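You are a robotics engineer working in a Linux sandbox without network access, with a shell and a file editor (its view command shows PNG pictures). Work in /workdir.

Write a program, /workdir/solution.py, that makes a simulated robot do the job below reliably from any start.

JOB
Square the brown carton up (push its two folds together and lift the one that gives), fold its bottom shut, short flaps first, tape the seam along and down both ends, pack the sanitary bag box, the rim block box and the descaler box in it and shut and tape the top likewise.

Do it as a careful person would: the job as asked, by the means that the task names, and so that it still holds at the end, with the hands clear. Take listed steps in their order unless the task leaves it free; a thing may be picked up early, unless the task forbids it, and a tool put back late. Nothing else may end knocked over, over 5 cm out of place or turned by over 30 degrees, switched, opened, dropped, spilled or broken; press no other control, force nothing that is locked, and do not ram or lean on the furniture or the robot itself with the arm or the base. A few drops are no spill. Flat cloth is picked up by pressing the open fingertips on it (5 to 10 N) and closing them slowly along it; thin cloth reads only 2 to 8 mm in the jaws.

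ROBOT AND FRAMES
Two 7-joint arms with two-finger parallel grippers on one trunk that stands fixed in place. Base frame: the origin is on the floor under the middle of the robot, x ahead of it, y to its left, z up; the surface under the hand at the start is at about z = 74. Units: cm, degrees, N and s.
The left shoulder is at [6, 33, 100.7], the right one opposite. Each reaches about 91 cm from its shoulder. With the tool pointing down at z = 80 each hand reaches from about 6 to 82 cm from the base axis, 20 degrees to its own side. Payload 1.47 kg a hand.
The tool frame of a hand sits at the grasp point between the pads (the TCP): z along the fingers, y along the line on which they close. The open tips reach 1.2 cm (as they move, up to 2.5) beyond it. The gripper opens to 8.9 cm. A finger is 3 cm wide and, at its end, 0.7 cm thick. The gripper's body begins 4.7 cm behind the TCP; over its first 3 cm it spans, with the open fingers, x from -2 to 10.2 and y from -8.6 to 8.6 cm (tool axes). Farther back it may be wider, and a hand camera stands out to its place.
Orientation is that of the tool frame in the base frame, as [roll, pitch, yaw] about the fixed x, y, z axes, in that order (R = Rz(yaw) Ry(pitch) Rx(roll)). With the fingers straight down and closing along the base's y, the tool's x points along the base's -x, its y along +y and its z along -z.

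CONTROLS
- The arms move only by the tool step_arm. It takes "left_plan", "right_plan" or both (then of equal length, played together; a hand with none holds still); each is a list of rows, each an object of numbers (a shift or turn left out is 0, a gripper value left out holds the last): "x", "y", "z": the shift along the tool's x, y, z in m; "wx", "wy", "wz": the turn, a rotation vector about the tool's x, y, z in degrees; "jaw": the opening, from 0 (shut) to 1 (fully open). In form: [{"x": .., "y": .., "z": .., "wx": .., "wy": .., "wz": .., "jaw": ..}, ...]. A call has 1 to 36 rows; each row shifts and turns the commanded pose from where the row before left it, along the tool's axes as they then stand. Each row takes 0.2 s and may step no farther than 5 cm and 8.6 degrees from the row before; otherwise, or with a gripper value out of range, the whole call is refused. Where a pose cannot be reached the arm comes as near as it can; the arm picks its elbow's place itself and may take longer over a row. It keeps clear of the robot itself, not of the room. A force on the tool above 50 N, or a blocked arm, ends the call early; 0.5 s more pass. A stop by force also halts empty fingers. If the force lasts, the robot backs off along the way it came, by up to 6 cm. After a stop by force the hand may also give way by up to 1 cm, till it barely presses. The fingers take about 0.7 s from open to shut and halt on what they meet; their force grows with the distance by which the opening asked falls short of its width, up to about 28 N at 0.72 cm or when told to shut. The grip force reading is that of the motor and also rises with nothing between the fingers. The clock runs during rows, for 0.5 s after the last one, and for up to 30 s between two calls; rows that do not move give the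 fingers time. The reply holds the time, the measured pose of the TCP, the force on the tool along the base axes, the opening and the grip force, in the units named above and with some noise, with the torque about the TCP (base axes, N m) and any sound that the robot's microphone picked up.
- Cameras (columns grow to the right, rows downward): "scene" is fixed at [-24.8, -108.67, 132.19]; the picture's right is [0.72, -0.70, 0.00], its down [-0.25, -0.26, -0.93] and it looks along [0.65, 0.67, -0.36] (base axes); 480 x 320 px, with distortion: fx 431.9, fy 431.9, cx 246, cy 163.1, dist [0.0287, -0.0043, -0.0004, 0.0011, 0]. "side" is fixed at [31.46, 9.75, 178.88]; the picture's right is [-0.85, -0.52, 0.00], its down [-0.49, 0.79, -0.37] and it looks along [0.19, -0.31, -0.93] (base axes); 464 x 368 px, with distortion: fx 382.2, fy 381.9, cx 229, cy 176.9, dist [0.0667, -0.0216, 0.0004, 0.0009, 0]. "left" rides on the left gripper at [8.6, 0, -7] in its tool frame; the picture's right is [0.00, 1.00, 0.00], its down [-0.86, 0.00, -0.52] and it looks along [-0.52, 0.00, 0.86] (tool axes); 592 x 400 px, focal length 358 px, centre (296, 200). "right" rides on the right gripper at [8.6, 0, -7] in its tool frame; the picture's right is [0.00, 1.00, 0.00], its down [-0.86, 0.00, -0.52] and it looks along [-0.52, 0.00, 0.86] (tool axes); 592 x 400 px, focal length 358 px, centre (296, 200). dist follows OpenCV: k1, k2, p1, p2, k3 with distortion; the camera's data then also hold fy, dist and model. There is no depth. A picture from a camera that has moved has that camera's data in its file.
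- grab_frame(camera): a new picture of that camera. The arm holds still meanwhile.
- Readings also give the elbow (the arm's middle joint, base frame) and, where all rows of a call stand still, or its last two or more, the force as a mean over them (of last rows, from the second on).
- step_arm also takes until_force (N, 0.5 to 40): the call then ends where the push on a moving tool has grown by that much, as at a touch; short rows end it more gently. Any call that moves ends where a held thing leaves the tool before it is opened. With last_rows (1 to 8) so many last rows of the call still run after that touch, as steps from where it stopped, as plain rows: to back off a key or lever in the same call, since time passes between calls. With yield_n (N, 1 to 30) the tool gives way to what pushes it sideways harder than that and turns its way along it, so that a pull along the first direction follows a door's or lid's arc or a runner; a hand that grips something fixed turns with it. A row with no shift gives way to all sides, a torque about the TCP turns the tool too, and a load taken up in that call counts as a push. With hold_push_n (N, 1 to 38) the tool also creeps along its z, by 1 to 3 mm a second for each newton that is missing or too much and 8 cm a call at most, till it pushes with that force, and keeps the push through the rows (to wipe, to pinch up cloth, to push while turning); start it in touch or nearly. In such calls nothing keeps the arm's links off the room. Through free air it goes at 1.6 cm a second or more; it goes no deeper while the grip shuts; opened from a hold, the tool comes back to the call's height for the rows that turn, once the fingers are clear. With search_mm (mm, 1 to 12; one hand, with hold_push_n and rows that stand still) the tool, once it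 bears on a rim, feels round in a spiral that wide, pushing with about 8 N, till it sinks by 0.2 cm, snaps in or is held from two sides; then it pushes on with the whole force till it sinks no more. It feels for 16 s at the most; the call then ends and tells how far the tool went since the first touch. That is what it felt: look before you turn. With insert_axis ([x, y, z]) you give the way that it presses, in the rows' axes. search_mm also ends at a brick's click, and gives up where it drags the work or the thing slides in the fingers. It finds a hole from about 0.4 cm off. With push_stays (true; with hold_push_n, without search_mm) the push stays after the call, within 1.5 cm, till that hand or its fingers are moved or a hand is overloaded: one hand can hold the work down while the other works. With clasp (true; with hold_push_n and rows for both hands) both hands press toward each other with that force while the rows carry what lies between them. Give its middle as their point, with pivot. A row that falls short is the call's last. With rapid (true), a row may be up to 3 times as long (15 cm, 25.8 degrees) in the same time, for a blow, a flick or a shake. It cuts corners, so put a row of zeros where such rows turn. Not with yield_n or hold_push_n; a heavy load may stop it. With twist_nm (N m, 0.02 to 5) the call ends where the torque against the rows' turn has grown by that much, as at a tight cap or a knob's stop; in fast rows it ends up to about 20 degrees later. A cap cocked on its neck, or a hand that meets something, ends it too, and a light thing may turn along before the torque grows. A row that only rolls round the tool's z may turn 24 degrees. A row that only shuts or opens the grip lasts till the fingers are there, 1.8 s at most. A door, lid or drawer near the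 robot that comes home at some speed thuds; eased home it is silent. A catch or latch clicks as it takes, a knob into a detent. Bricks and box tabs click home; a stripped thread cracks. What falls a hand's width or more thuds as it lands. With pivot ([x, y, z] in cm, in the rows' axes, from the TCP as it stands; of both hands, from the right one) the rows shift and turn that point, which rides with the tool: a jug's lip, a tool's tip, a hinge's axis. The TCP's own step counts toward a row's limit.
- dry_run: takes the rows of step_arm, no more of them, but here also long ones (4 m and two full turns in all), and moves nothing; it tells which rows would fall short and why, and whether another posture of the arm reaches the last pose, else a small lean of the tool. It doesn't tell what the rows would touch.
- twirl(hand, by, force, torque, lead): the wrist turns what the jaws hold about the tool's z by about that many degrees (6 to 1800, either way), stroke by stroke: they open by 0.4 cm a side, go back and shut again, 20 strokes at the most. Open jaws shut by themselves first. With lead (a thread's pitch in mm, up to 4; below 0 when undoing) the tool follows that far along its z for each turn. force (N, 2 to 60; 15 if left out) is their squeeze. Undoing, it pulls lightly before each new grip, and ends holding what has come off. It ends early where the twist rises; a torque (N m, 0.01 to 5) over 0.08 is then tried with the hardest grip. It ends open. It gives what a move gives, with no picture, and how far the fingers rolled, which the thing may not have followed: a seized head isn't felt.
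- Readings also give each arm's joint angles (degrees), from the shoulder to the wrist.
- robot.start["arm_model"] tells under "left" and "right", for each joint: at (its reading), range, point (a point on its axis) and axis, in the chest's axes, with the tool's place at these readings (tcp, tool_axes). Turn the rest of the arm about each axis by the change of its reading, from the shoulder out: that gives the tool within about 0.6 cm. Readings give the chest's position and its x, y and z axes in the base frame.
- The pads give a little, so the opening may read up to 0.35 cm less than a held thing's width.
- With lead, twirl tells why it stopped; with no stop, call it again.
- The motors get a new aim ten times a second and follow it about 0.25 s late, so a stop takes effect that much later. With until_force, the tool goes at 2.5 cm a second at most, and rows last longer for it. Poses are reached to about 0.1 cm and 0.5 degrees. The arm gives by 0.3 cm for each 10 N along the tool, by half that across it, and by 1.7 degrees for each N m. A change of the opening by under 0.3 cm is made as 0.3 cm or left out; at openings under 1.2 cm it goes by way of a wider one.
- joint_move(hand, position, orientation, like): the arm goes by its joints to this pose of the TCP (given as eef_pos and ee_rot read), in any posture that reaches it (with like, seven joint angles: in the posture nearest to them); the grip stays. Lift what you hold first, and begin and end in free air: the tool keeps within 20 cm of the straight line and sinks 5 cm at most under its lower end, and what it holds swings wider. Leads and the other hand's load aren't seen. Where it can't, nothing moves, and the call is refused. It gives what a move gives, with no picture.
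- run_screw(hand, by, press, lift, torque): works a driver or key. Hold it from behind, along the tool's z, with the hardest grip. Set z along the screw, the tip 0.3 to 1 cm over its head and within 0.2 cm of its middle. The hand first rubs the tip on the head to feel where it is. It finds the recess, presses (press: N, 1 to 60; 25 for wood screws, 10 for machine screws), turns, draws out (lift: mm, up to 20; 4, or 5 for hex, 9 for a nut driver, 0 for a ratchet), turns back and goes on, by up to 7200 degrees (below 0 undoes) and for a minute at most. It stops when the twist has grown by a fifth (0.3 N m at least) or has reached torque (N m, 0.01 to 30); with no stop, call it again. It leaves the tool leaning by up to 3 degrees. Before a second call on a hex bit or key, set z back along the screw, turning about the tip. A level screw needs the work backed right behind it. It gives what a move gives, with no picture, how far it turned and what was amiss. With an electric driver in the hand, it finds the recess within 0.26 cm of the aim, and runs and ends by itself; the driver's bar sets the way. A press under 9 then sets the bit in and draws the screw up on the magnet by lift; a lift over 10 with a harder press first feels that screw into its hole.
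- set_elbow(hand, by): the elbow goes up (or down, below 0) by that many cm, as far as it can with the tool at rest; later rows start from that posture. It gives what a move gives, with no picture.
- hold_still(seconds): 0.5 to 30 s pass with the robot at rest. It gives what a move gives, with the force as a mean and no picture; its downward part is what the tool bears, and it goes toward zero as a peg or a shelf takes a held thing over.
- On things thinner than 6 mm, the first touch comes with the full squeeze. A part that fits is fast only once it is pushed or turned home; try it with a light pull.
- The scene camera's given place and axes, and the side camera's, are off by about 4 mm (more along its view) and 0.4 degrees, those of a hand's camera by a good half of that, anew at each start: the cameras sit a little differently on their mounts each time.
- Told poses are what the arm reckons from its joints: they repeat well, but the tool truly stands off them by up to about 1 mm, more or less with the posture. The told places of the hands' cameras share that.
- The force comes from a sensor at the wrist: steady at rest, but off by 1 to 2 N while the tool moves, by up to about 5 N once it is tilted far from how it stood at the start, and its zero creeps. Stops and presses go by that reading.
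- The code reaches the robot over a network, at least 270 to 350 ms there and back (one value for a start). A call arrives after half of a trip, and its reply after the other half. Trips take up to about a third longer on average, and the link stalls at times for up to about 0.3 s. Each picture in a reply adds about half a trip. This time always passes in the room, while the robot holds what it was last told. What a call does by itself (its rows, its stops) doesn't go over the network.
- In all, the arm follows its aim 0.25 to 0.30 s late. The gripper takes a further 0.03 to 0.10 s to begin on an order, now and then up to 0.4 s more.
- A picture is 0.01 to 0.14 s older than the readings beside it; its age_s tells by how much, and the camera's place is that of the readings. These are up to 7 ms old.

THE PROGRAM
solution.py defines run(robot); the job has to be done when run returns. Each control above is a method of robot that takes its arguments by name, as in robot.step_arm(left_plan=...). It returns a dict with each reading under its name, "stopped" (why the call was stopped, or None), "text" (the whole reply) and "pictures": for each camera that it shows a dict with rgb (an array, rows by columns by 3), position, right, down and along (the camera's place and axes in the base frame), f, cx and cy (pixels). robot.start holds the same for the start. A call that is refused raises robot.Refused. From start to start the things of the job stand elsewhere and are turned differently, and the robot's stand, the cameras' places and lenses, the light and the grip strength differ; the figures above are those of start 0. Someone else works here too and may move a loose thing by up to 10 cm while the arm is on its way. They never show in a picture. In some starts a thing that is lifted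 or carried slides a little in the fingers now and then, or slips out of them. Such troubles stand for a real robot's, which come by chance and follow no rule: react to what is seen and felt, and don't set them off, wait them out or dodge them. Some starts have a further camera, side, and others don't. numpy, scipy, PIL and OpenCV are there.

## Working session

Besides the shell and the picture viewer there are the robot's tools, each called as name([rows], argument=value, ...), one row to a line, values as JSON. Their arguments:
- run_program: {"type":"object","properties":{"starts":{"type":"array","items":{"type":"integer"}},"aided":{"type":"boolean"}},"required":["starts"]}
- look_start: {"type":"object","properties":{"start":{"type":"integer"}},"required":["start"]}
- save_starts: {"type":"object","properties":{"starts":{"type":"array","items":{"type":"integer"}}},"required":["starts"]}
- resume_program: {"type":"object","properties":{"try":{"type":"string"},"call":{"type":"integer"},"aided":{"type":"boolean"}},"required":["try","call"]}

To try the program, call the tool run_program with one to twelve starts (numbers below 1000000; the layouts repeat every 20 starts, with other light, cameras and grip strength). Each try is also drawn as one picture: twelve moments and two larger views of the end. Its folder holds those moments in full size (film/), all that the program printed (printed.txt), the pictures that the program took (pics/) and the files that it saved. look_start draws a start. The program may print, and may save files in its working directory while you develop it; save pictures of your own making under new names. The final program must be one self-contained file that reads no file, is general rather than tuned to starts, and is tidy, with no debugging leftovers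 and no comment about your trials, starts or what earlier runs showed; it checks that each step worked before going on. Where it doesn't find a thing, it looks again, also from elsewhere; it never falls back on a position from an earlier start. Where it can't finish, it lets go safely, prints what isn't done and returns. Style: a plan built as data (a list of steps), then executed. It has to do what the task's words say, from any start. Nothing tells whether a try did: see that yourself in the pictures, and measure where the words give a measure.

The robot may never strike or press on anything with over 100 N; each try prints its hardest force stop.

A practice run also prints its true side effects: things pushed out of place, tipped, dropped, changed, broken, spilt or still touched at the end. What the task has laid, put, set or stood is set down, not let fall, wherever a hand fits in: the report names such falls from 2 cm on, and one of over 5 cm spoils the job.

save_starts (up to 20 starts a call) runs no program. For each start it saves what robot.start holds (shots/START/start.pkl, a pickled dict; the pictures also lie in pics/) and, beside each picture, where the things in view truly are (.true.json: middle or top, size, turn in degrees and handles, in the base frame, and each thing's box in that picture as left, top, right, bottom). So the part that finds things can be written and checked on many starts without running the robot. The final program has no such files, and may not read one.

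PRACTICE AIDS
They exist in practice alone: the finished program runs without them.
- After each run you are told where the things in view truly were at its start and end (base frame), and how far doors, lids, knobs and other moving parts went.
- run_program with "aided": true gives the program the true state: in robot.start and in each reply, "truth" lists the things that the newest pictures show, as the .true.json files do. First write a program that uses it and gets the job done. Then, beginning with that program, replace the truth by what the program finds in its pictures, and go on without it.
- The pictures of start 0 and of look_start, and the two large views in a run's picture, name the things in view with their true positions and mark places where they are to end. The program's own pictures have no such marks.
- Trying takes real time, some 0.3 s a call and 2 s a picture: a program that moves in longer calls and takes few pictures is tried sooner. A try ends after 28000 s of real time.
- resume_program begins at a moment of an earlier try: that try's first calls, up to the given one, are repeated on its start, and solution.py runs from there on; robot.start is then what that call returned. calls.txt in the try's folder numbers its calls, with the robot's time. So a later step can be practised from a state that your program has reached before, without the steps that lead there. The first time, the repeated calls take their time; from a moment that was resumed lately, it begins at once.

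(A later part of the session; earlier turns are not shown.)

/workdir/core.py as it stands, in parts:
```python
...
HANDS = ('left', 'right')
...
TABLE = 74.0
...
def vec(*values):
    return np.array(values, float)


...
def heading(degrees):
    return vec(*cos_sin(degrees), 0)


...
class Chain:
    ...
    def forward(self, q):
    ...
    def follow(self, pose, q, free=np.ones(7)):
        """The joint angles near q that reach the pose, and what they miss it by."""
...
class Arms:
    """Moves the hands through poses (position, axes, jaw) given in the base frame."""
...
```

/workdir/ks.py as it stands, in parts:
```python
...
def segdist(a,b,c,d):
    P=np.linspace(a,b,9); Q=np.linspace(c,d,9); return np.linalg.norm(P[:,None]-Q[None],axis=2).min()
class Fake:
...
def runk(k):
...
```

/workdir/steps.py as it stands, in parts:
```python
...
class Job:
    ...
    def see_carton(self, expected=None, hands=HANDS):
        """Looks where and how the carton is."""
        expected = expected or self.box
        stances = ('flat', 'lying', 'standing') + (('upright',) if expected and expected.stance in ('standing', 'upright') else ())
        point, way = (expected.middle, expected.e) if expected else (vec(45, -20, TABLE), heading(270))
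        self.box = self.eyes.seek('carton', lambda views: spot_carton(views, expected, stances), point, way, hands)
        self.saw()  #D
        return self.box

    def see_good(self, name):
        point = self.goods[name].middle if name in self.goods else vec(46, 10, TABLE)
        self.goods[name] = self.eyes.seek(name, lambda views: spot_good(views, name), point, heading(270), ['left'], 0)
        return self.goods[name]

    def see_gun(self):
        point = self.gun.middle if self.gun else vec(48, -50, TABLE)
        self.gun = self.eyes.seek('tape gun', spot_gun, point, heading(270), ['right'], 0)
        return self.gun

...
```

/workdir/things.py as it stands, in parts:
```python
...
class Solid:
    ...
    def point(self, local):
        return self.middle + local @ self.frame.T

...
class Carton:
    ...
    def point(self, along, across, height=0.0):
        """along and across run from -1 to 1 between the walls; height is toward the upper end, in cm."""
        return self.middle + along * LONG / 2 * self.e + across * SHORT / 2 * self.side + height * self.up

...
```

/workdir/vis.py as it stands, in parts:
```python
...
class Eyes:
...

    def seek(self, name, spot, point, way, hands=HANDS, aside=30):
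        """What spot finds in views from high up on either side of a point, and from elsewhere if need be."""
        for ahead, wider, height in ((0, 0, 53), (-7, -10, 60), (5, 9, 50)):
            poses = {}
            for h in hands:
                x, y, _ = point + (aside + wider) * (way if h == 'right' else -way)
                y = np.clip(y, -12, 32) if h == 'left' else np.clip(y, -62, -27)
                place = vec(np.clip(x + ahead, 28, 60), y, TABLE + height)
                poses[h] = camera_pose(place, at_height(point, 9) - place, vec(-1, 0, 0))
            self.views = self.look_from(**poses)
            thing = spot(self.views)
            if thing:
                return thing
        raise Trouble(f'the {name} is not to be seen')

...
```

```bash
cd /workdir && cat ks.py dev.py t.py mk.sh lg.py
```

```text
"""offline kinematic run of the whole plan"""
import sys,pickle,re as _re
from lay import load
src=''.join(open(f).read() for f in ('core.py','things.py','vis.py','steps.py'))
exec('\n'.join(l for l in src.split('\n') if not l.endswith('#D')))
np.set_printoptions(precision=1,suppress=True,linewidth=190)
GUNS={0:(55.7,-52.6,-8),2:(45.6,-47.3,1),4:(46,-52.2,8),6:(50.4,-57.9,1),7:(50,-52.2,-7),8:(55.5,-47.9,1),9:(52.2,-60,-5),10:(55.2,-57.7,1),11:(45.6,-55.4,-7),12:(50.7,-42.2,1),16:(55,-61.8,20),1:(50.7,-53.5,-4),3:(46.8,-52.1,6),5:(51.1,-49.4,-5),17:(45.5,-52.9,0),19:(48,-51.3,3)}
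def segdist(a,b,c,d):
    P=np.linspace(a,b,9); Q=np.linspace(c,d,9); return np.linalg.norm(P[:,None]-Q[None],axis=2).min()
class Fake:
    Refused=KeyError
    def __init__(s,k):
        s.start=st=pickle.load(open(f'shots/{k}/start.pkl','rb'))
        s.C={h:Chain(st['arm_model'][h],vec(*st['chest position']),np.array(st['chest axes'])) for h in HANDS}
        s.q={h:vec(*st[h+'_joint angles']) for h in HANDS}; s.cmd={h:s.C[h].forward(s.q[h])[:2] for h in HANDS}; s.t=0; s.reset(); s.trace=[]
    def reset(s): s.m=dict(miss=np.zeros(2),lim=np.full(2,999.),j=[0,0],j3=np.zeros(2),arms=99,ez=np.full(2,999.),base=np.full(2,99.),reach=np.zeros(2),close=np.full(2,99.),ey=np.zeros(2),ex=np.full(2,99.))
    def links(s,h):
        p,R,P,D=s.C[h].forward(s.q[h]); return [(P[0],P[3]),(P[3],P[5]),(P[6],p-5*R[:,2]),(P[5],P[6])],P
    def meas(s,miss):
        m=s.m; Ls=[]
        for i,h in enumerate(HANDS):
            q=s.q[h]; c=s.C[h]; mar=np.minimum(q-c.low,c.high-q); m['miss'][i]=max(m['miss'][i],miss.get(h,0))
            if mar.min()<m['lim'][i]: m['lim'][i]=mar.min(); m['j'][i]=int(mar.argmin())+1
            L,P=s.links(h); Ls.append(L); m['ez'][i]=min(m['ez'][i],P[3][2]); m['ey'][i]=max(m['ey'][i],abs(P[3][1])); m['ex'][i]=min(m['ex'][i],P[3][0]); d=np.linalg.norm(P[5]-P[0]); m['reach'][i]=max(m['reach'][i],d); m['close'][i]=min(m['close'][i],d)
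            m['j3'][i]=max(m['j3'][i],abs(q[2]))
            m['base'][i]=min(m['base'][i],*[segdist(*l,vec(6,y,74),vec(6,y,100.7)) for l in L[2:] for y in (33,-33)])
        m['arms']=min(m['arms'],*[segdist(*a,*b) for a in Ls[0] for b in Ls[1]])
    def reply(s):
        r={'chest position':s.start['chest position'],'chest axes':s.start['chest axes'],'text':'','stopped':None,'clock':s.t}
        for h in HANDS:
            p,R,P,_=s.C[h].forward(s.q[h]); r.update({h+'_eef_pos':p,h+'_ee_rot':Rotation.from_matrix(R).as_euler('xyz',degrees=True),h+'_joint angles':s.q[h],h+'_contact_force':np.zeros(3),h+'_gripper_width':2,h+'_grasp_force':9,h+'_elbow':P[3]})
        return r
    def hold_still(s,seconds): s.t+=seconds; return s.reply()
    def step_arm(s,left_plan=None,right_plan=None,until_force=None):
        plans={h:p for h,p in zip(HANDS,(left_plan,right_plan)) if p}
        for i in range(len(next(iter(plans.values())))):
            miss={}
            for h,rows in plans.items():
                row=rows[i]; p,R=s.cmd[h]; d=vec(*[row.get(a,0) for a in 'xyz'])*100; w=np.radians([row.get(a,0) for a in ('wx','wy','wz')])
                assert np.linalg.norm(d)<5.001 and np.degrees(np.linalg.norm(w))<8.601
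                s.cmd[h]=(p+R@d,R@cv2.Rodrigues(w)[0]); s.q[h],miss[h]=s.C[h].follow(s.cmd[h],s.q[h])
            s.t+=0.2
            if i%2: s.meas(miss)
        s.meas(miss); s.t+=1
        if V>1: print('     ',s.q['left'].round().astype(int),s.q['right'].round().astype(int),len(rows),sys._getframe(2).f_code.co_name,sys._getframe(3).f_code.co_name)
        return s.reply()
    def joint_move(s,hand,position,orientation,like):
        c=s.C[hand]; g=(vec(*position),Rotation.from_euler('xyz',orientation,degrees=True).as_matrix()); q0=s.q[hand]; q1,miss=c.follow(g,vec(*like)); p0=s.cmd[hand][0]; dev=sink=0
        for k in np.linspace(0,1,13)[1:]:
            s.q[hand]=q0+k*(q1-q0); p=c.forward(s.q[hand])[0]; dev=max(dev,np.linalg.norm(np.linspace(p0,g[0],30)-p,axis=1).min()); sink=max(sink,min(p0[2],g[0][2])-p[2]); s.meas({hand:miss})
        s.cmd[hand]=g; s.t+=3; s.m['dev']=max(s.m.get('dev',0),dev); s.m['sink']=max(s.m.get('sink',0),sink)
        if V>1: print('      swing',hand,q1.round().astype(int),f'dev{dev:.0f} sink{sink:.0f}')
        return s.reply()
    def set_elbow(s,hand,by):
        c=s.C[hand]; z0=c.forward(s.q[hand])[2][3][2]
        for _ in range(80):
            p,R,P,D=c.forward(s.q[hand]); J=np.vstack([np.cross(D,p-P).T,20*D.T]); n=np.linalg.svd(J)[2][-1]*3
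            best=max((c.follow(s.cmd[hand],np.clip(s.q[hand]+k*n,c.low,c.high))[0] for k in (-1,1)),key=lambda q:np.sign(by)*c.forward(q)[2][3][2])
            z=c.forward(best)[2][3][2]
            if np.sign(by)*(z-P[3][2])<0.005 or abs(z-z0)>abs(by): break
            s.q[hand]=best; s.meas({})
        s.t+=2
        if V>1: print('      elbow',hand,s.q[hand].round().astype(int))
        return s.reply()
def check(c,t): pass
def runk(k):
    global spot_good,spot_gun,spot_carton,taped
    T=load(k); R=Fake(k); job=Job(R); E=job.eyes
    m=(vec(*T['brown carton']['centre'])+vec(*T['brown carton back wall']['centre']))/2; flat=flat_carton(m[0],m[1],T['brown carton']['yaw'])
    goods={n:Solid.box(GOODS[n][0],GOODS[n][1],at_height(T[n]['centre'],0),T[n]['yaw']) for n in GOODS}
    g=GUNS.get(k,(m[0]+5,m[1]-32,0)); gun=Solid(GUN,vec(g[0],g[1],76.9),turn(UP,g[2]))
    Solid.refit=lambda s,*a:s; E.look=lambda h:None; E.calibrate=lambda h,v,t:v; E.in_hand=lambda h,t,g:g; taped=lambda *a:1
    spot_good=lambda v,n,floor=0:goods[n] if not floor else goods[n].placed(at_height(job.box.rim(GOODS[n][3],0,0),3),turn(UP,330)); spot_gun=lambda v:gun; spot_carton=lambda v,e,s:e or flat
    out=[]
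    for st in PLAN:
        R.reset()
        if V>1: print(st.name)
        try: st.action(job,*st.arguments); bad=''
        except Trouble as t: bad=str(t)
        m=R.m; out.append(m)
        flag=bad or m['lim'].min()<8 or m['arms']<15 or m['base'].min()<15 or m['miss'].max()>.3 or m['ez'].min()<108 or m['close'].min()<23 or m.get('dev',0)>17 or m.get('sink',0)>2
        if V or flag: print(f"{k:2d} {st.name[:26]:26s} miss{m['miss']} lim{m['lim'].round()}J{m['j']} j3{m['j3'].round()} arms{m['arms']:.0f} base{m['base'].round()} ez{m['ez'].round()} ey{m['ey'].round()} reach{m['reach'].round()} close{m['close'].round()} dev{m.get('dev',0):.0f},{m.get('sink',0):.0f} {bad}")
        if bad: break
    print(k,'spot',job.spot[:2],'t',round(R.t))
if __name__=='__main__':
    V=int(sys.argv[1])
    for k in map(int,sys.argv[2:]): runk(k)


import pickle, traceback, time
np.set_printoptions(precision=1, suppress=True, linewidth=170)
ARM_MODEL={'left': {'at': [38.24, -15.62, -1.5, 117.59, -0.4, 78.04, -143.08], 'range': [[-175.0, 175.0], [-116.0, 118.0], [-175.0, 175.0], [-3.0, 181.0], [-175.0, 175.0], [-95.0, 178.0], [-175.0, 175.0]], 'point': [[6.0, 33.0, 0.0], [6.0, 33.0, 0.0], [-0.2, 37.88, 28.22], [3.86, 34.86, 29.63], [31.98, 13.83, 30.11], [31.98, 13.83, 30.11], [38.05, 9.27, 20.4]], 'axis': [[0.0, 0.0, -1.0], [0.619, 0.7854, 0.0], [0.2115, -0.1667, -0.9631], [0.599, 0.8007, -0.0071], [-0.7825, 0.5871, 0.2075], [0.6001, 0.7999, -0.0002], [0.0004, 0.0, 1.0]], 'slides': [False, False, False, False, False, False, False], 'tcp': [38.05, 9.27, 5.42], 'tool_axes': [[-1.0, -0.0008, 0.0004], [-0.0008, 1.0, 0.0], [-0.0004, 0.0, -1.0]]}, 'right': {'at': [81.67, -28.91, -46.37, 114.3, -20.56, 86.78, -139.69], 'range': [[-175.0, 175.0], [-116.0, 118.0], [-175.0, 175.0], [-3.0, 181.0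], [-175.0, 175.0], [-95.0, 178.0], [-175.0, 175.0]], 'point': [[6.0, -33.0, 0.0], [6.0, -33.0, 0.0], [3.95, -47.02, 25.65], [8.17, -44.43, 27.4], [36.31, -24.11, 32.72], [36.31, -24.11, 32.72], [42.11, -19.2, 23.02]], 'axis': [[0.0, 0.0, 1.0], [-0.9895, 0.1448, 0.0], [-0.07, -0.4784, 0.8754], [-0.591, 0.7268, 0.3499], [0.7612, 0.6461, -0.0562], [-0.6471, 0.7624, -0.0008], [0.0005, -0.0006, -1.0]], 'slides': [False, False, False, False, False, False, False], 'tcp': [42.11, -19.21, 8.04], 'tool_axes': [[-1.0, -0.0003, -0.0005], [-0.0003, 1.0, -0.0006], [0.0005, -0.0006, -1.0]]}}
class Spy:
    """robot wrapper that keeps the truth"""
    def __init__(s,robot):
        s.r=robot; s.T={}; s.start=dict(robot.start); s.start.setdefault('arm_model',ARM_MODEL); s.Refused=robot.Refused; s.keep(robot.start); s.n=0
    def keep(s,r):
        for t in r.get('truth') or []: s.T[t['name'].replace('brown carton ','')]=t
        if r.get('stopped') and 'left the tool' not in r['stopped']: print('   STOP',r['stopped'][:150])
        return r
    def __getattr__(s,k):
        f=getattr(s.r,k)
        def g(**kw):
            s.n+=1; r=s.keep(f(**kw))
            pickle.dump((s.n,k,kw,{a:b for a,b in r.items() if a not in ('pictures','truth')}),open('log.pkl','ab')); return r
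        return g
class Dev(Job):
    def __init__(s,robot):
        s.spy=Spy(robot); Job.__init__(s,s.spy); s.f0=np.zeros(3); s.k=0
    def true(s):
        T=s.spy.T; k=vec(*T['back wall']['centre']); f=vec(*T['brown carton']['centre']); a=-vec(*T['back wall']['axis'])
        e=vec(*T['back wall']['pivot'])-k; e=unit(e-a*(a@e))
        return (f+k)/2,bearing(e)%360,a[2],T['left wall']['now']
    def flaps(s):
        T=s.spy.T
        return ' '.join(e[0]+':'+','.join(str(int(T[f'{w} {e} flap']['now'])) if f'{w} {e} flap' in T else '?' for w in ('front','right','back','left')) for e in ('bottom','top'))
    def state(s):
        try: m,y,az,th=s.true(); return f"C{m} e{y:.0f} az{az:.1f} th{th:.0f} {s.flaps()}"
        except KeyError: return ''
    def note(s,tag):
        A=s.arms
        print(f"  {tag} {A.reply['clock']:.0f} L{A.force('left').round().astype(int)} R{A.force('right').round().astype(int)} w{A.opening('left'):.1f},{A.opening('right'):.1f}",s.state(),A.sounds[7:60])
    def q(s): print('   q',s.arms.joints('left').round().astype(int),s.arms.joints('right').round().astype(int))
    def dump(s,tag,views,thing):
        s.k+=1
        pickle.dump(dict(views=[dict(rgb=v.rgb,place=v.place,frame=v.frame,known=np.packbits(v.known)) for v in views],grey=s.eyes.grey,T=s.spy.T),open(f'd{s.k:02d}_{tag}.pkl','wb'))
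        ims=[]
        for v in views:
            im=v.rgb[...,::-1].copy(); im[v.known==0]//=2
            for bodies in thing.bodies().values():
                cv2.drawContours(im,cv2.findContours(v.outline(bodies),cv2.RETR_LIST,cv2.CHAIN_APPROX_NONE)[0],-1,(0,255,0),1)
            ims.append(im)
        cv2.imwrite(f'o{s.k:02d}_{tag}.jpg',np.hstack(ims))
    def saw(s,views=None,all=False):
        b=s.box; s.dump(b.stance,views or s.eyes.views,b)
        try: m,y,az,th=s.true(); err=f'err{(b.middle-m)[:2].round(2)} {wrap(b.yaw-y,180):.1f}'
        except KeyError: err=''
        print(f"  saw{s.k} {b.stance} a{b.agreement:.2f} {err}",(f'th{b.angle:.0f} {b.flaps.round().astype(int)}' if b.stance!='flat' else ''),'|',s.state())
        if all:
            for n,g in (*s.goods.items(),('red tape gun',s.gun)): s.saw_thing(n,g)
    def saw_thing(s,n,g):
        t=s.spy.T.get(n)
        print(f"  {n[:8]} {g.middle} {g.yaw:.0f} a{g.agreement:.2f}",f"err{(g.middle-t['centre']).round(2)} {wrap(g.yaw-t['yaw'],180):.1f}" if t else '')
    def roller(s,key):
        A=s.arms; box=s.box; p,R,_=A.pose('right'); g=s.gun_grasp; x=p+R@g[1].T@(ROLLER-g[0])-box.rim(0,0,0); B=np.array([box.e,box.near,UP]); f=A.force('right')-s.f0
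        try: m,y,az,th=s.true(); d=f'box{(B@(m-box.middle))[:2]} {wrap(y-box.yaw,180):.0f}'
        except KeyError: d=''
        print('  ',key,'at',B@x,'F',B@f,'L',A.force('left')[2],d,A.sounds[7:50])
    def inhand(s,g,g0=GUN_GRASP,name='red tape gun'):
        h=s.eyes.held; t=s.spy.T.get(name)
        pitch=lambda g: np.degrees(np.arctan2(abs(g[1][0,2]),-g[1][2,2]))
        print(f'  inhand a{h.agreement:.2f}',(f'{g[0].round(2)} {pitch(g):.1f} nominal {g0[0].round(2)} {pitch(g0):.1f}' if g else None),f"err{(h.frame.T@(h.middle-t['centre'])).round(2)}" if t else '', (h.frame.T@(h.point(vec(-9.3,-1.75,0))-t['handles'][0])).round(2) if t and 'handles' in t else '')
def play(job,steps):
    for st in steps:
        print(f"## {st.name} call {job.spy.n} t={job.arms.reply['clock']:.0f}")
        try: st.action(job,*st.arguments)
        except Trouble as t:
            print('TROUBLE',t); job.note('trouble'); job.q(); job.spy.grab_frame(camera='side' if 'side' in job.spy.start['pictures'] else 'scene'); return False
        pickle.dump({k:(v if not hasattr(v,'__dict__') else None) for k,v in dict(error=job.eyes.error,grey=job.eyes.grey,spot=job.spot).items()},open('state.pkl','wb'))
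    print('DONE',job.arms.reply['clock']); return True
def run(robot):
    job=Dev(robot); play(job,PLAN[:5])
cd /workdir; cat core.py things.py vis.py steps.py dev.py t.py > solution.py; python3 -m py_compile solution.py; python3 -m pyflakes solution.py 2>/dev/null; date
import pickle,sys,numpy as np
def log(run):
    f=open(f'runs/{run}/log.pkl','rb'); L=[]
    while True:
        try: L.append(pickle.load(f))
        except EOFError: return L
if __name__=='__main__':
    a,b=(int(sys.argv[2]),int(sys.argv[3])) if len(sys.argv)>2 else (0,9999)
    I=lambda v:' '.join(f'{x:4.0f}' for x in v)
    for n,k,kw,r in log(sys.argv[1]):
        if a<=n<=b and k!='grab_frame': print(n,k[:6],max([len(v) for v in kw.values() if isinstance(v,list)]+[0]),'|',I(r['left_joint angles']),'e',I(r['left_elbow']),'|',I(r['right_joint angles']),'e',I(r['right_elbow']),(r['stopped'] or '')[:40])
```

```bash
cd /workdir && python3 ks.py 1 1; grep -h " q \|^q\|##" runs/04[0-8]_start1/printed.txt | cut -c1-130 | head -60
```

```text
 1 find the things            miss[0. 0.] lim[30. 40.]J[7, 7] j3[17. 52.] arms38 base[42. 40.] ez[129. 124.] ey[39. 51.] reach[46. 57.] close[42. 44.] dev7,0 
 1 make room at the folds     miss[0. 0.] lim[51. 29.]J[4, 4] j3[10. 15.] arms25 base[39. 28.] ez[120. 129.] ey[40. 35.] reach[54. 44.] close[39. 28.] dev4,0 
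 1 push the folds together an miss[0. 0.] lim[40. 35.]J[7, 4] j3[ 18. 101.] arms32 base[38. 31.] ez[125. 128.] ey[40. 43.] reach[46. 42.] close[38. 31.] dev2,0 
 1 stand the carton up        miss[0. 0.] lim[ 0. 57.]J[3, 4] j3[175.   0.] arms25 base[25. 40.] ez[ 95. 128.] ey[42. 25.] reach[61. 43.] close[27. 42.] dev8,6 
 1 square the carton          miss[0. 0.] lim[52. 40.]J[4, 4] j3[10. 47.] arms23 base[43. 29.] ez[121. 121.] ey[38. 25.] reach[63. 43.] close[43. 34.] dev2,0 
 1 fold the short bottom flap miss[0. 0.] lim[56. 22.]J[4, 2] j3[ 1. 57.] arms17 base[46. 29.] ez[122. 102.] ey[31. 11.] reach[63. 42.] close[53. 32.] dev3,0 
 1 fold the long bottom flaps miss[0. 0.] lim[ 0. 29.]J[5, 4] j3[78. 98.] arms0 base[16. 28.] ez[112. 119.] ey[31. 22.] reach[59. 62.] close[42. 28.] dev5,0 
 1 take the tape gun for the  miss[0. 0.] lim[ 0. 20.]J[5, 4] j3[63. 52.] arms11 base[16. 24.] ez[112. 122.] ey[ 6. 38.] reach[59. 59.] close[59. 24.] dev5,1 
 1 tape the bottom seam       miss[0. 0.] lim[ 0. 42.]J[5, 4] j3[78. 15.] arms9 base[15. 31.] ez[112. 120.] ey[14. 41.] reach[59. 64.] close[51. 46.] dev0,0 
 1 put the tape gun back afte miss[0. 0.] lim[ 5. 19.]J[5, 4] j3[78. 38.] arms18 base[23. 23.] ez[119. 127.] ey[14. 37.] reach[51. 51.] close[51. 23.] dev0,0 
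 1 check the bottom seam      miss[0. 0.] lim[17. 20.]J[5, 4] j3[72. 13.] arms22 base[24. 24.] ez[120. 121.] ey[31. 29.] reach[53. 34.] close[51. 24.] dev15,0 
 1 turn the carton over       miss[0. 0.] lim[34.  0.]J[7, 1] j3[  9. 130.] arms31 base[39. 25.] ez[116. 115.] ey[31. 36.] reach[57. 43.] close[39. 25.] dev2,0 
 1 spread the long flaps      miss[0. 0.] lim[32. 40.]J[7, 4] j3[21. 85.] arms4 base[31. 29.] ez[126. 114.] ey[31. 13.] reach[55. 53.] close[46. 33.] dev5,0 
 1 pack the sanitary bag box  miss[0. 0.] lim[73. 40.]J[4, 4] j3[8. 0.] arms25 base[33. 29.] ez[118. 121.] ey[33. 11.] reach[57. 34.] close[48. 34.] dev1,0 
 1 pack the rim block box     miss[0. 0.] lim[23. 40.]J[4, 4] j3[94.  0.] arms17 base[25. 29.] ez[114. 121.] ey[56. 11.] reach[60. 34.] close[25. 34.] dev6,0 
 1 pack the descaler box      miss[0. 0.] lim[47. 40.]J[4, 4] j3[51.  0.] arms21 base[33. 29.] ez[118. 121.] ey[40. 11.] reach[59. 34.] close[37. 34.] dev6,0 
 1 fold the short top flaps i miss[0. 0.] lim[73. 20.]J[2, 2] j3[47. 72.] arms17 base[40. 28.] ez[119.  99.] ey[31. 11.] reach[59. 36.] close[53. 28.] dev4,0 
 1 fold the long top flaps sh miss[0.1 0. ] lim[ 0. 25.]J[5, 4] j3[ 76. 108.] arms1 base[14. 26.] ez[106. 116.] ey[32. 30.] reach[58. 59.] close[41. 26.] dev6,0 
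 1 take the tape gun for the  miss[0. 0.] lim[ 0. 20.]J[5, 4] j3[64. 52.] arms14 base[14. 24.] ez[106. 122.] ey[ 5. 38.] reach[58. 54.] close[58. 24.] dev5,1 
 1 tape the top seam          miss[0. 0.] lim[ 0. 54.]J[5, 6] j3[74. 15.] arms13 base[14. 31.] ez[106. 121.] ey[12. 43.] reach[58. 61.] close[49. 43.] dev0,0 
 1 put the tape gun back afte miss[0. 0.] lim[ 5. 19.]J[5, 4] j3[74. 34.] arms18 base[18. 23.] ez[114. 127.] ey[12. 37.] reach[49. 47.] close[49. 23.] dev0,0 
 1 check the top seam         miss[0. 0.] lim[18. 20.]J[5, 4] j3[68. 13.] arms20 base[20. 24.] ez[116. 121.] ey[31. 28.] reach[53. 34.] close[49. 24.] dev14,1 
1 spot [ 44.  -22.1] t 613
   q [ 70  25 -28  98  13  60 126] [ 20 -12 -20 140  -6  51  96]
   q [ 69   4 -34 106   5  68 121] [ 12 -18 -24 121  -4  76  83]
   q [ 12  35  46  72   5  54 -47] [  9 -12 -31 105  -3  86  71]
   q [ 32  37  24  50 -14  95  20] [ 22 -30 -15 127  -8  82  40]
   q [ 33  34  16  54   5  88 106] [  4 -32  -3 130  11  74 119]
   q [  6 -32  53 139 -67  10 100] [ 70 -56 -58 149  10  18 -62]
   q [-54 -70  89 122 -52 -28 116] [ 37  39 -63  58  39 114  19]
   q [-59 -58 104 108 -56  -8 114] [ 81  20 -84  92  27 100  27]
   q [  5 -35  53 141 -59   7  92] [ 69 -56 -58 150   9  17 -60]
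   q [-55 -66  92 123 -45 -26 106] [ 37  38 -62  58  39 114  20]
   q [-58 -58 103 110 -45 -10 104] [ 80  18 -82  92  26  99  29]
   q [ -27   30   51  102   55   83 -118] [ 70 -56 -58 150   8  17 -60]
   q [ -4  54  39  79  49  86 -60] [ 38  36 -59  58  37 113  24]
   q [-27 -41  84 126 -16   2  62] [ 75  22 -72 106  30  81  26]
   q [-56 -59 107 114  -9 -10  70] [ 74  19 -74  88  26  99  31]
   q [-57 -56 108 116 -11 -13  69] [ 24 -73 -74 158 -77  37  11]
   q [-57 -56 108 116 -11 -13  69] [ 150  -54 -106   24   -8  133   50]
   q [-57 -56 108 116 -11 -14  69] [ 160  -55 -108   57   -6  106   73]
   q [-29 -44  87 136 -12 -10  60] [ 41 -82 -74 150 -88  47  22]
   q [ 41  30 -23  76  46  86  71] [ 20 -62 -41 155  -4  63 116]
   q [ 45  19 -17 116  73  54  59] [ 61 -51 -87 143  -2  51  83]
   q [ 41  16 -14 129 111  60 -12] [ 50 -81 -97 153 -13  40  44]
   q [ 36  42 -17 117 112  92 -65] [  59 -100 -113  135  -17   57  -11]
   q [  39   42  -23  107   98   94 -100] [  69  -97 -103  126  -19   70  -48]
   q [  52   33  -29  116   95   70 -140] [  61  -97 -101  138  -44   63  -77]
   q [  42   51  -28   85   82   89 -135] [  38  -92 -112  161  -57   44  -67]
   q [  88   23  -37   88   10   63 -160] [ 76  11 -74 104  16  84  29]
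   q [ 66  28 -58  88  24  77 -87] [ 57 -32 -58 115 -27  85  36]
   q [ 86  46 -61  64  39  89   3] [ 57 -32 -58 115 -27  85  36]
   q [ 154   44 -138  138   29   79  -96] [ 57 -32 -58 115 -26  85  36]
   q [ 83  58 -70  47  54  99   9] [ 57 -32 -58 115 -26  85  36]
   q [ 127   26 -108  117   26   73  -95] [ 57 -32 -58 115 -26  85  36]
   q [ 84  56 -68  49  51  98   9] [ 57 -32 -58 115 -26  84  36]
   q [  58   32  -55  115   88  112 -167] [ 85 -74 -85 149 -53  14 -27] elb [ 19  20 124] [  9 -61 109]
   q [ 42  63 -36  75  98 120 -76] [ 151  -44 -121   68  -25   96   54] elb [ 29  17 110] [ 28 -40 120]
   q [ 37  44  61 107  64 -76 -61] [ 136  -36 -113  110  -23   67   64] elb [ 21  16 120] [ 23 -42 123]
   q [ 47  65  46  87  49 -71 -56] [ 25 -75 -74 158 -79  38  12] elb [ 22  10 110] [-17 -49 110]
   q [ 47  65  46  87  49 -71 -56] [113 -49 -89  88  -1 102  47] elb [ 22  10 110] [ 20 -51 120]
   q [ 48  66  46  86  49 -71 -56] [ 160  -60 -111   65  -12   98   67] elb [ 22  10 110] [ 32 -37 114]
   q [ 37  48  57 116  57 -80 -50] [ 40 -75 -74 149 -85  40  22] elb [ 22  15 118] [-12 -55 110]
```

```bash
cd /workdir && python3 - <<'E'
import re
s=open('vis.py').read()
s=s.replace('''    def seek(self, name, spot, point, way, hands=HANDS, aside=30):''','''    def seek(self, name, spot, point, hands=HANDS, aside=30):''')
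s=s.replace('''                x, y, _ = point + (aside + wider) * (way if h == 'right' else -way)
                y = np.clip(y, -12, 32) if h == 'left' else np.clip(y, -62, -27)
                place = vec(np.clip(x + ahead, 28, 60), y, TABLE + height)''','''                y = np.clip(point[1] + aside + wider, -12, 32) if h == 'left' else np.clip(point[1] - aside - wider, -62, -27)
                place = vec(np.clip(point[0], 44, 54) + ahead, y, TABLE + height)''')
open('vis.py','w').write(s)
s=open('steps.py').read()
s=s.replace('''        point, way = (expected.middle, expected.e) if expected else (vec(45, -20, TABLE), heading(270))
''','''        point = expected.middle if expected else vec(45, -20, TABLE)
''').replace("stances), point, way, hands)","stances), point, hands)").replace("point, heading(270), ['left'], 0)","point, ['left'], 0)").replace("point, heading(270), ['right'], 0)","point, ['right'], 0)")
open('steps.py','w').write(s)
E
python3 ks.py 2 1 > /tmp/k2.txt; awk '/^push the/,/^turn the carton/' /tmp/k2.txt | cut -c1-150 | head -120
```

```text
push the folds together and lift the one that gives
      [ 30  10  10 115  -2  55 129] [-70 -16  50 139  15  53  62] 13 travel push_folds
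      [ 31  18   9 120  -4  43 131] [-75  -1  57 144   2  36  72] 2 push_folds runk
      [ 31  25   8 121  -6  34 132] [-71  15  50 145 -25  28  92] 2 push_folds runk
      [ 33  27   8 119  -7  35 134] [-70  14  51 145 -25  28  94] 3 push_folds runk
      [ 33  25   9 117  -6  39 134] [-69  14  52 146 -25  27  96] 9 push_folds runk
      [ 27  14  16 114  12  43 123] [-75 -16  60 140  36  58  54] 32 push_folds runk
      [ 32  24   7 123  -1  31 127] [-95   8  76 145  -8  35  81] 35 push_folds runk
      [ 30   5   9 112   2  61 126] [-137   29  129  126  -20   74   93] 5 push_folds runk
      swing left [ 39 -36   0 134   5  37  46] dev2 sink0
      swing right [-46 -31   0 122  45  89 -37] dev11 sink10
      [ 39 -36   0 134   5  37  46] [-46 -31   0 122  45  89 -37] 1 look_from seek
 1 push the folds together an miss[0. 0.] lim[41. 35.]J[7, 4] j3[ 16. 129.] arms32 base[37. 31.] ez[125. 128.] ey[41. 44.] reach[46. 42.] close[37. 31
stand the carton up
      [-19 -78  81 150 -21 -32  11] [-46 -31   0 122  45  89 -37] 18 travel stand_up
      [-21 -99 103 148  -2 -34  23] [-46 -31   0 122  45  89 -37] 4 stand_up runk
      [ -35 -102  101  135   -2  -35   23] [-46 -31   0 122  45  89 -37] 5 stand_up runk
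      [ -35 -102  101  135   -2  -35   23] [-46 -31   0 122  45  89 -37] 1 stand_up runk
      [-135  -40  175   63   46   66  -60] [-46 -31   0 122  45  89 -37] 30 stand_up runk
      [-129  -33  173   77   44   50  -69] [-46 -31   0 122  45  89 -37] 4 stand_up runk
      [-129  -33  173   77   44   50  -69] [-46 -31   0 122  45  89 -37] 1 stand_up runk
      [-131  -28  171   71   40   61  -63] [-46 -31   0 122  45  89 -37] 3 stand_up runk
      swing left [ 43 -31   0 130   2  37  52] dev8 sink6
      swing right [-52 -24   0 115  44  94 -41] dev0 sink0
      [ 43 -31   0 130   2  37  52] [-52 -24   0 115  44  94 -41] 1 look_from seek
 1 stand the carton up        miss[0. 0.] lim[ 0. 59.]J[3, 4] j3[175.   0.] arms25 base[25. 40.] ez[ 94. 129.] ey[42. 27.] reach[61. 45.] close[27. 42
square the carton
      [49 21  1 73  0 86 14] [-56 -32  39 122  20  84  13] 9 travel square_up
      [49 20  1 86  0 74 14] [-56 -32  43 133  22  72  13] 4 square_up runk
      [49 20  1 86  0 74 14] [-56 -32  43 133  22  72  13] 1 square_up runk
      [56 20 -9 85  3 75 89] [-40 -24  33 130  13  71 -57] 32 square_up runk
      [45 32  0 67  0 81 15] [-51 -43  39 138  26  79   5] 20 square_up runk
      [45 32  0 69  0 79 15] [-50 -42  40 140  27  77   5] 3 square_up runk
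      [45 32  0 69  0 79 15] [-50 -42  40 140  27  77   5] 1 square_up runk
      [45 36  0 49  0 95 15] [-52 -42  36 127  23  89   6] 2 square_up runk
      swing left [ 42 -33   0 132   1  36  51] dev5 sink0
      swing right [-50 -28   0 119  45  91 -40] dev2 sink0
      [ 42 -33   0 132   1  36  51] [-50 -28   0 119  45  91 -40] 1 look_from seek
 1 square the carton          miss[0. 0.] lim[49. 41.]J[4, 4] j3[ 9. 43.] arms24 base[38. 32.] ez[121. 125.] ey[41. 26.] reach[63. 44.] close[38. 34.]
fold the short bottom flaps in
      [38 29 -4 60 17 89 94] [-70 -49  31 131  37  98  74] 15 travel fold_short_flaps
      [46 32 -2 80 17 64 97] [-66 -52  55 148  58  77  78] 24 fold_short_flaps runk
      [ 45  34  -2  53  16  89 103] [-67 -50  40 127  44  96  85] 15 fold_short_flaps runk
      swing left [ 42 -33   0 132   1  36  51] dev4 sink0
      swing right [-50 -28   0 119  45  91 -40] dev3 sink0
      [ 42 -33   0 132   1  36  51] [-50 -28   0 119  45  91 -40] 1 look_from seek
 1 fold the short bottom flap miss[0. 0.] lim[49. 33.]J[4, 4] j3[ 4. 55.] arms17 base[38. 30.] ez[122. 121.] ey[41. 26.] reach[63. 44.] close[38. 30.]
fold the long bottom flaps shut
      [133 -62 -92 110  19  59 -96] [ -25  -29   16  143   81   67 -108] 16 travel fold_long_flaps
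      [ 140  -65  -96  115   19   48 -101] [ -25  -18   18  150   90   61 -127] 9 fold_long_flaps runk
      [ 140  -65  -96  115   19   48 -101] [ -25  -18   18  150   90   61 -127] 1 fold_long_flaps runk
      [ 140  -65  -96  115   19   48 -101] [ -25  -10   19  151   95   59 -137] 7 fold_long_flaps runk
      [ 158  -65 -111   92   26   66  -62] [ -25  -10   19  151   95   59 -137] 10 fold_long_flaps runk
      [ 158  -65 -111   92   26   66  -62] [ -33  -33    5  146   71   80 -112] 15 fold_long_flaps runk
      [ 162  -67 -115   86   28   71  -50] [ -33  -33    5  146   71   80 -112] 3 fold_long_flaps runk
      [ 162  -67 -115   86   28   71  -50] [-18  27  36  64  -5 105  45] 16 travel fold_long_flaps
      [ 162  -67 -115   86   28   71  -50] [-24   9  39 111   5  73  42] 21 fold_long_flaps runk
      [ 162  -67 -115   86   28   71  -50] [-24   9  39 111   5  73  42] 1 fold_long_flaps runk
      [ 156  -61 -110   80   27   81  -50] [-24   9  39 111   5  73  42] 8 fold_long_flaps runk
      [141  15 -77 111 137  -5 175] [-24   9  39 111   5  73  42] 36 travel fold_long_flaps
      [123  53 -85  70 175 -45 175] [-24   9  39 111   5  73  42] 10 travel fold_long_flaps
 1 fold the long bottom flaps miss[24.4  0. ] lim[ 0. 29.]J[7, 4] j3[115.  39.] arms12 base[31. 28.] ez[110. 125.] ey[49. 36.] reach[60. 61.] close[37
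1 spot [ 44.  -22.1] t 207
```

```bash
cd /workdir && cat > ko.py <<'E'
"""record hand tracks per segment (between travel/swing), try start postures"""
import sys,ks
from ks import *
class Rec(Fake):
    def reply(s):
        r=Fake.reply(s)
        for h in HANDS: r[h+'_eef_pos']=s.cmd[h][0]; r[h+'_ee_rot']=Rotation.from_matrix(s.cmd[h][1]).as_euler('xyz',degrees=True)
        return r
    def meas(s,miss): pass
    def step_arm(s,left_plan=None,right_plan=None,until_force=None):
        plans={h:p for h,p in zip(HANDS,(left_plan,right_plan)) if p}
        for i in range(len(next(iter(plans.values())))):
            for h,rows in plans.items():
                row=rows[i]; p,R=s.cmd[h]; d=vec(*[row.get(a,0) for a in 'xyz'])*100; w=np.radians([row.get(a,0) for a in ('wx','wy','wz')])
                s.cmd[h]=(p+R@d,R@cv2.Rodrigues(w)[0])
            for h in HANDS: SEG[h][-1][2].append(s.cmd[h])
        return s.reply()
SEG={h:[['start',0,[]]] for h in HANDS}
def record(k):
    def jump(A,**goals):
        f=sys._getframe(1); 
        while f.f_code.co_name in('<lambda>','swing','look_from'): f=f.f_back
        for h,g in goals.items():
            A.robot.cmd[h]=g[:2]; A.aim[h]=g; SEG[h].append([f.f_code.co_name+':'+str(f.f_lineno),len(SEG[h]),[g[:2]]])
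        A.reply=A.robot.reply()
    ks.Arms.travel=jump; ks.Arms.swing=lambda A,h,g,*a:jump(A,**{h:g}); ks.Fake=Rec; ks.V=0
    import io,contextlib
    with contextlib.redirect_stdout(io.StringIO()): ks.runk(k)
    return Rec(k).C
def evaluate(c,track,q):
    lim=999;ez=999;miss=0;base=99;j=0;rate=0; Q=[]
    for pose in track:
        q0=q; q,m=c.follow(pose,q); Q.append(q); mar=np.minimum(q-c.low,c.high-q); rate=max(rate,np.abs(q-q0).max())
        if mar.min()<lim: lim,j=mar.min(),mar.argmin()+1
        miss=max(miss,m)
    for q in Q[::3]:
        p,R,P,D=c.forward(q); ez=min(ez,P[3][2]); base=min(base,*[segdist(*l,vec(6,y,74),vec(6,y,100.7)) for l in [(P[6],p-5*R[:,2]),(P[5],P[6])] for y in (33,-33)])
    return lim,j,ez,miss,base,rate,Q
if __name__=='__main__':
    C=record(int(sys.argv[1])); h=sys.argv[2]; c=C[h]
    for name,i,track in SEG[h]:
        if len(sys.argv)==3: print(i,name,len(track)); continue
        if str(i) not in sys.argv[3:]: continue
        print('##',i,name,len(track),track[0][0])
        for j3 in (-70,-35,0,35,70):
            seen=[]
            for j5,j6 in ((0,70),(90,70),(-90,70),(0,-50),(90,-50),(-90,-50)):
              for j7 in (0,-110,110):
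                q,m=c.follow(track[0],vec(20,10,j3,110,j5,j6,j7),vec(1,1,0,1,1,1,1))
                if m>.1 or any(np.abs(q-s).max()<8 for s in seen): continue
                seen.append(q); lim,j,ez,miss,base,rate,Q=evaluate(c,track,q)
                if miss<.3 and ez>100: print(f'  {q.round().astype(int)} -> {Q[-1].round().astype(int)} lim{lim:.0f}J{j} ez{ez:.0f} base{base:.0f} rate{rate:.0f} elbow{c.forward(Q[-1])[2][3].round()}')
E
python3 ko.py 1 left | grep -v seek | tr '\n' ';'; echo; python3 ko.py 1 right | grep -v seek| tr '\n' ';'
```

```text
0 start 0;1 survey:709 2;2 survey:710 2;3 survey:715 2;4 make_room:756 18;6 push_folds:779 89;8 stand_up:804 49;10 square_up:834 64;12 fold_short_flaps:878 40;14 fold_long_flaps:906 76;15 fold_long_flaps:919 268;17 turn_over:1046 78;19 spread_long_flaps:1072 23;22 close_in:931 1;23 close_in:931 13;24 pack:1116 37;26 close_in:931 1;27 close_in:931 13;28 pack:1116 38;30 close_in:931 1;31 close_in:931 13;32 pack:1116 20;33 fold_short_flaps:878 40;35 fold_long_flaps:906 85;36 fold_long_flaps:919 268;
0 start 0;1 survey:709 2;2 survey:710 2;3 survey:715 2;4 make_room:756 18;6 push_folds:779 89;9 square_up:834 64;11 fold_short_flaps:878 40;13 fold_long_flaps:906 46;14 fold_long_flaps:914 58;17 close_in:931 239;19 turn_over:1046 78;21 spread_long_flaps:1072 23;23 fold_short_flaps:878 40;25 fold_long_flaps:906 55;26 fold_long_flaps:914 58;29 close_in:931 239;
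```

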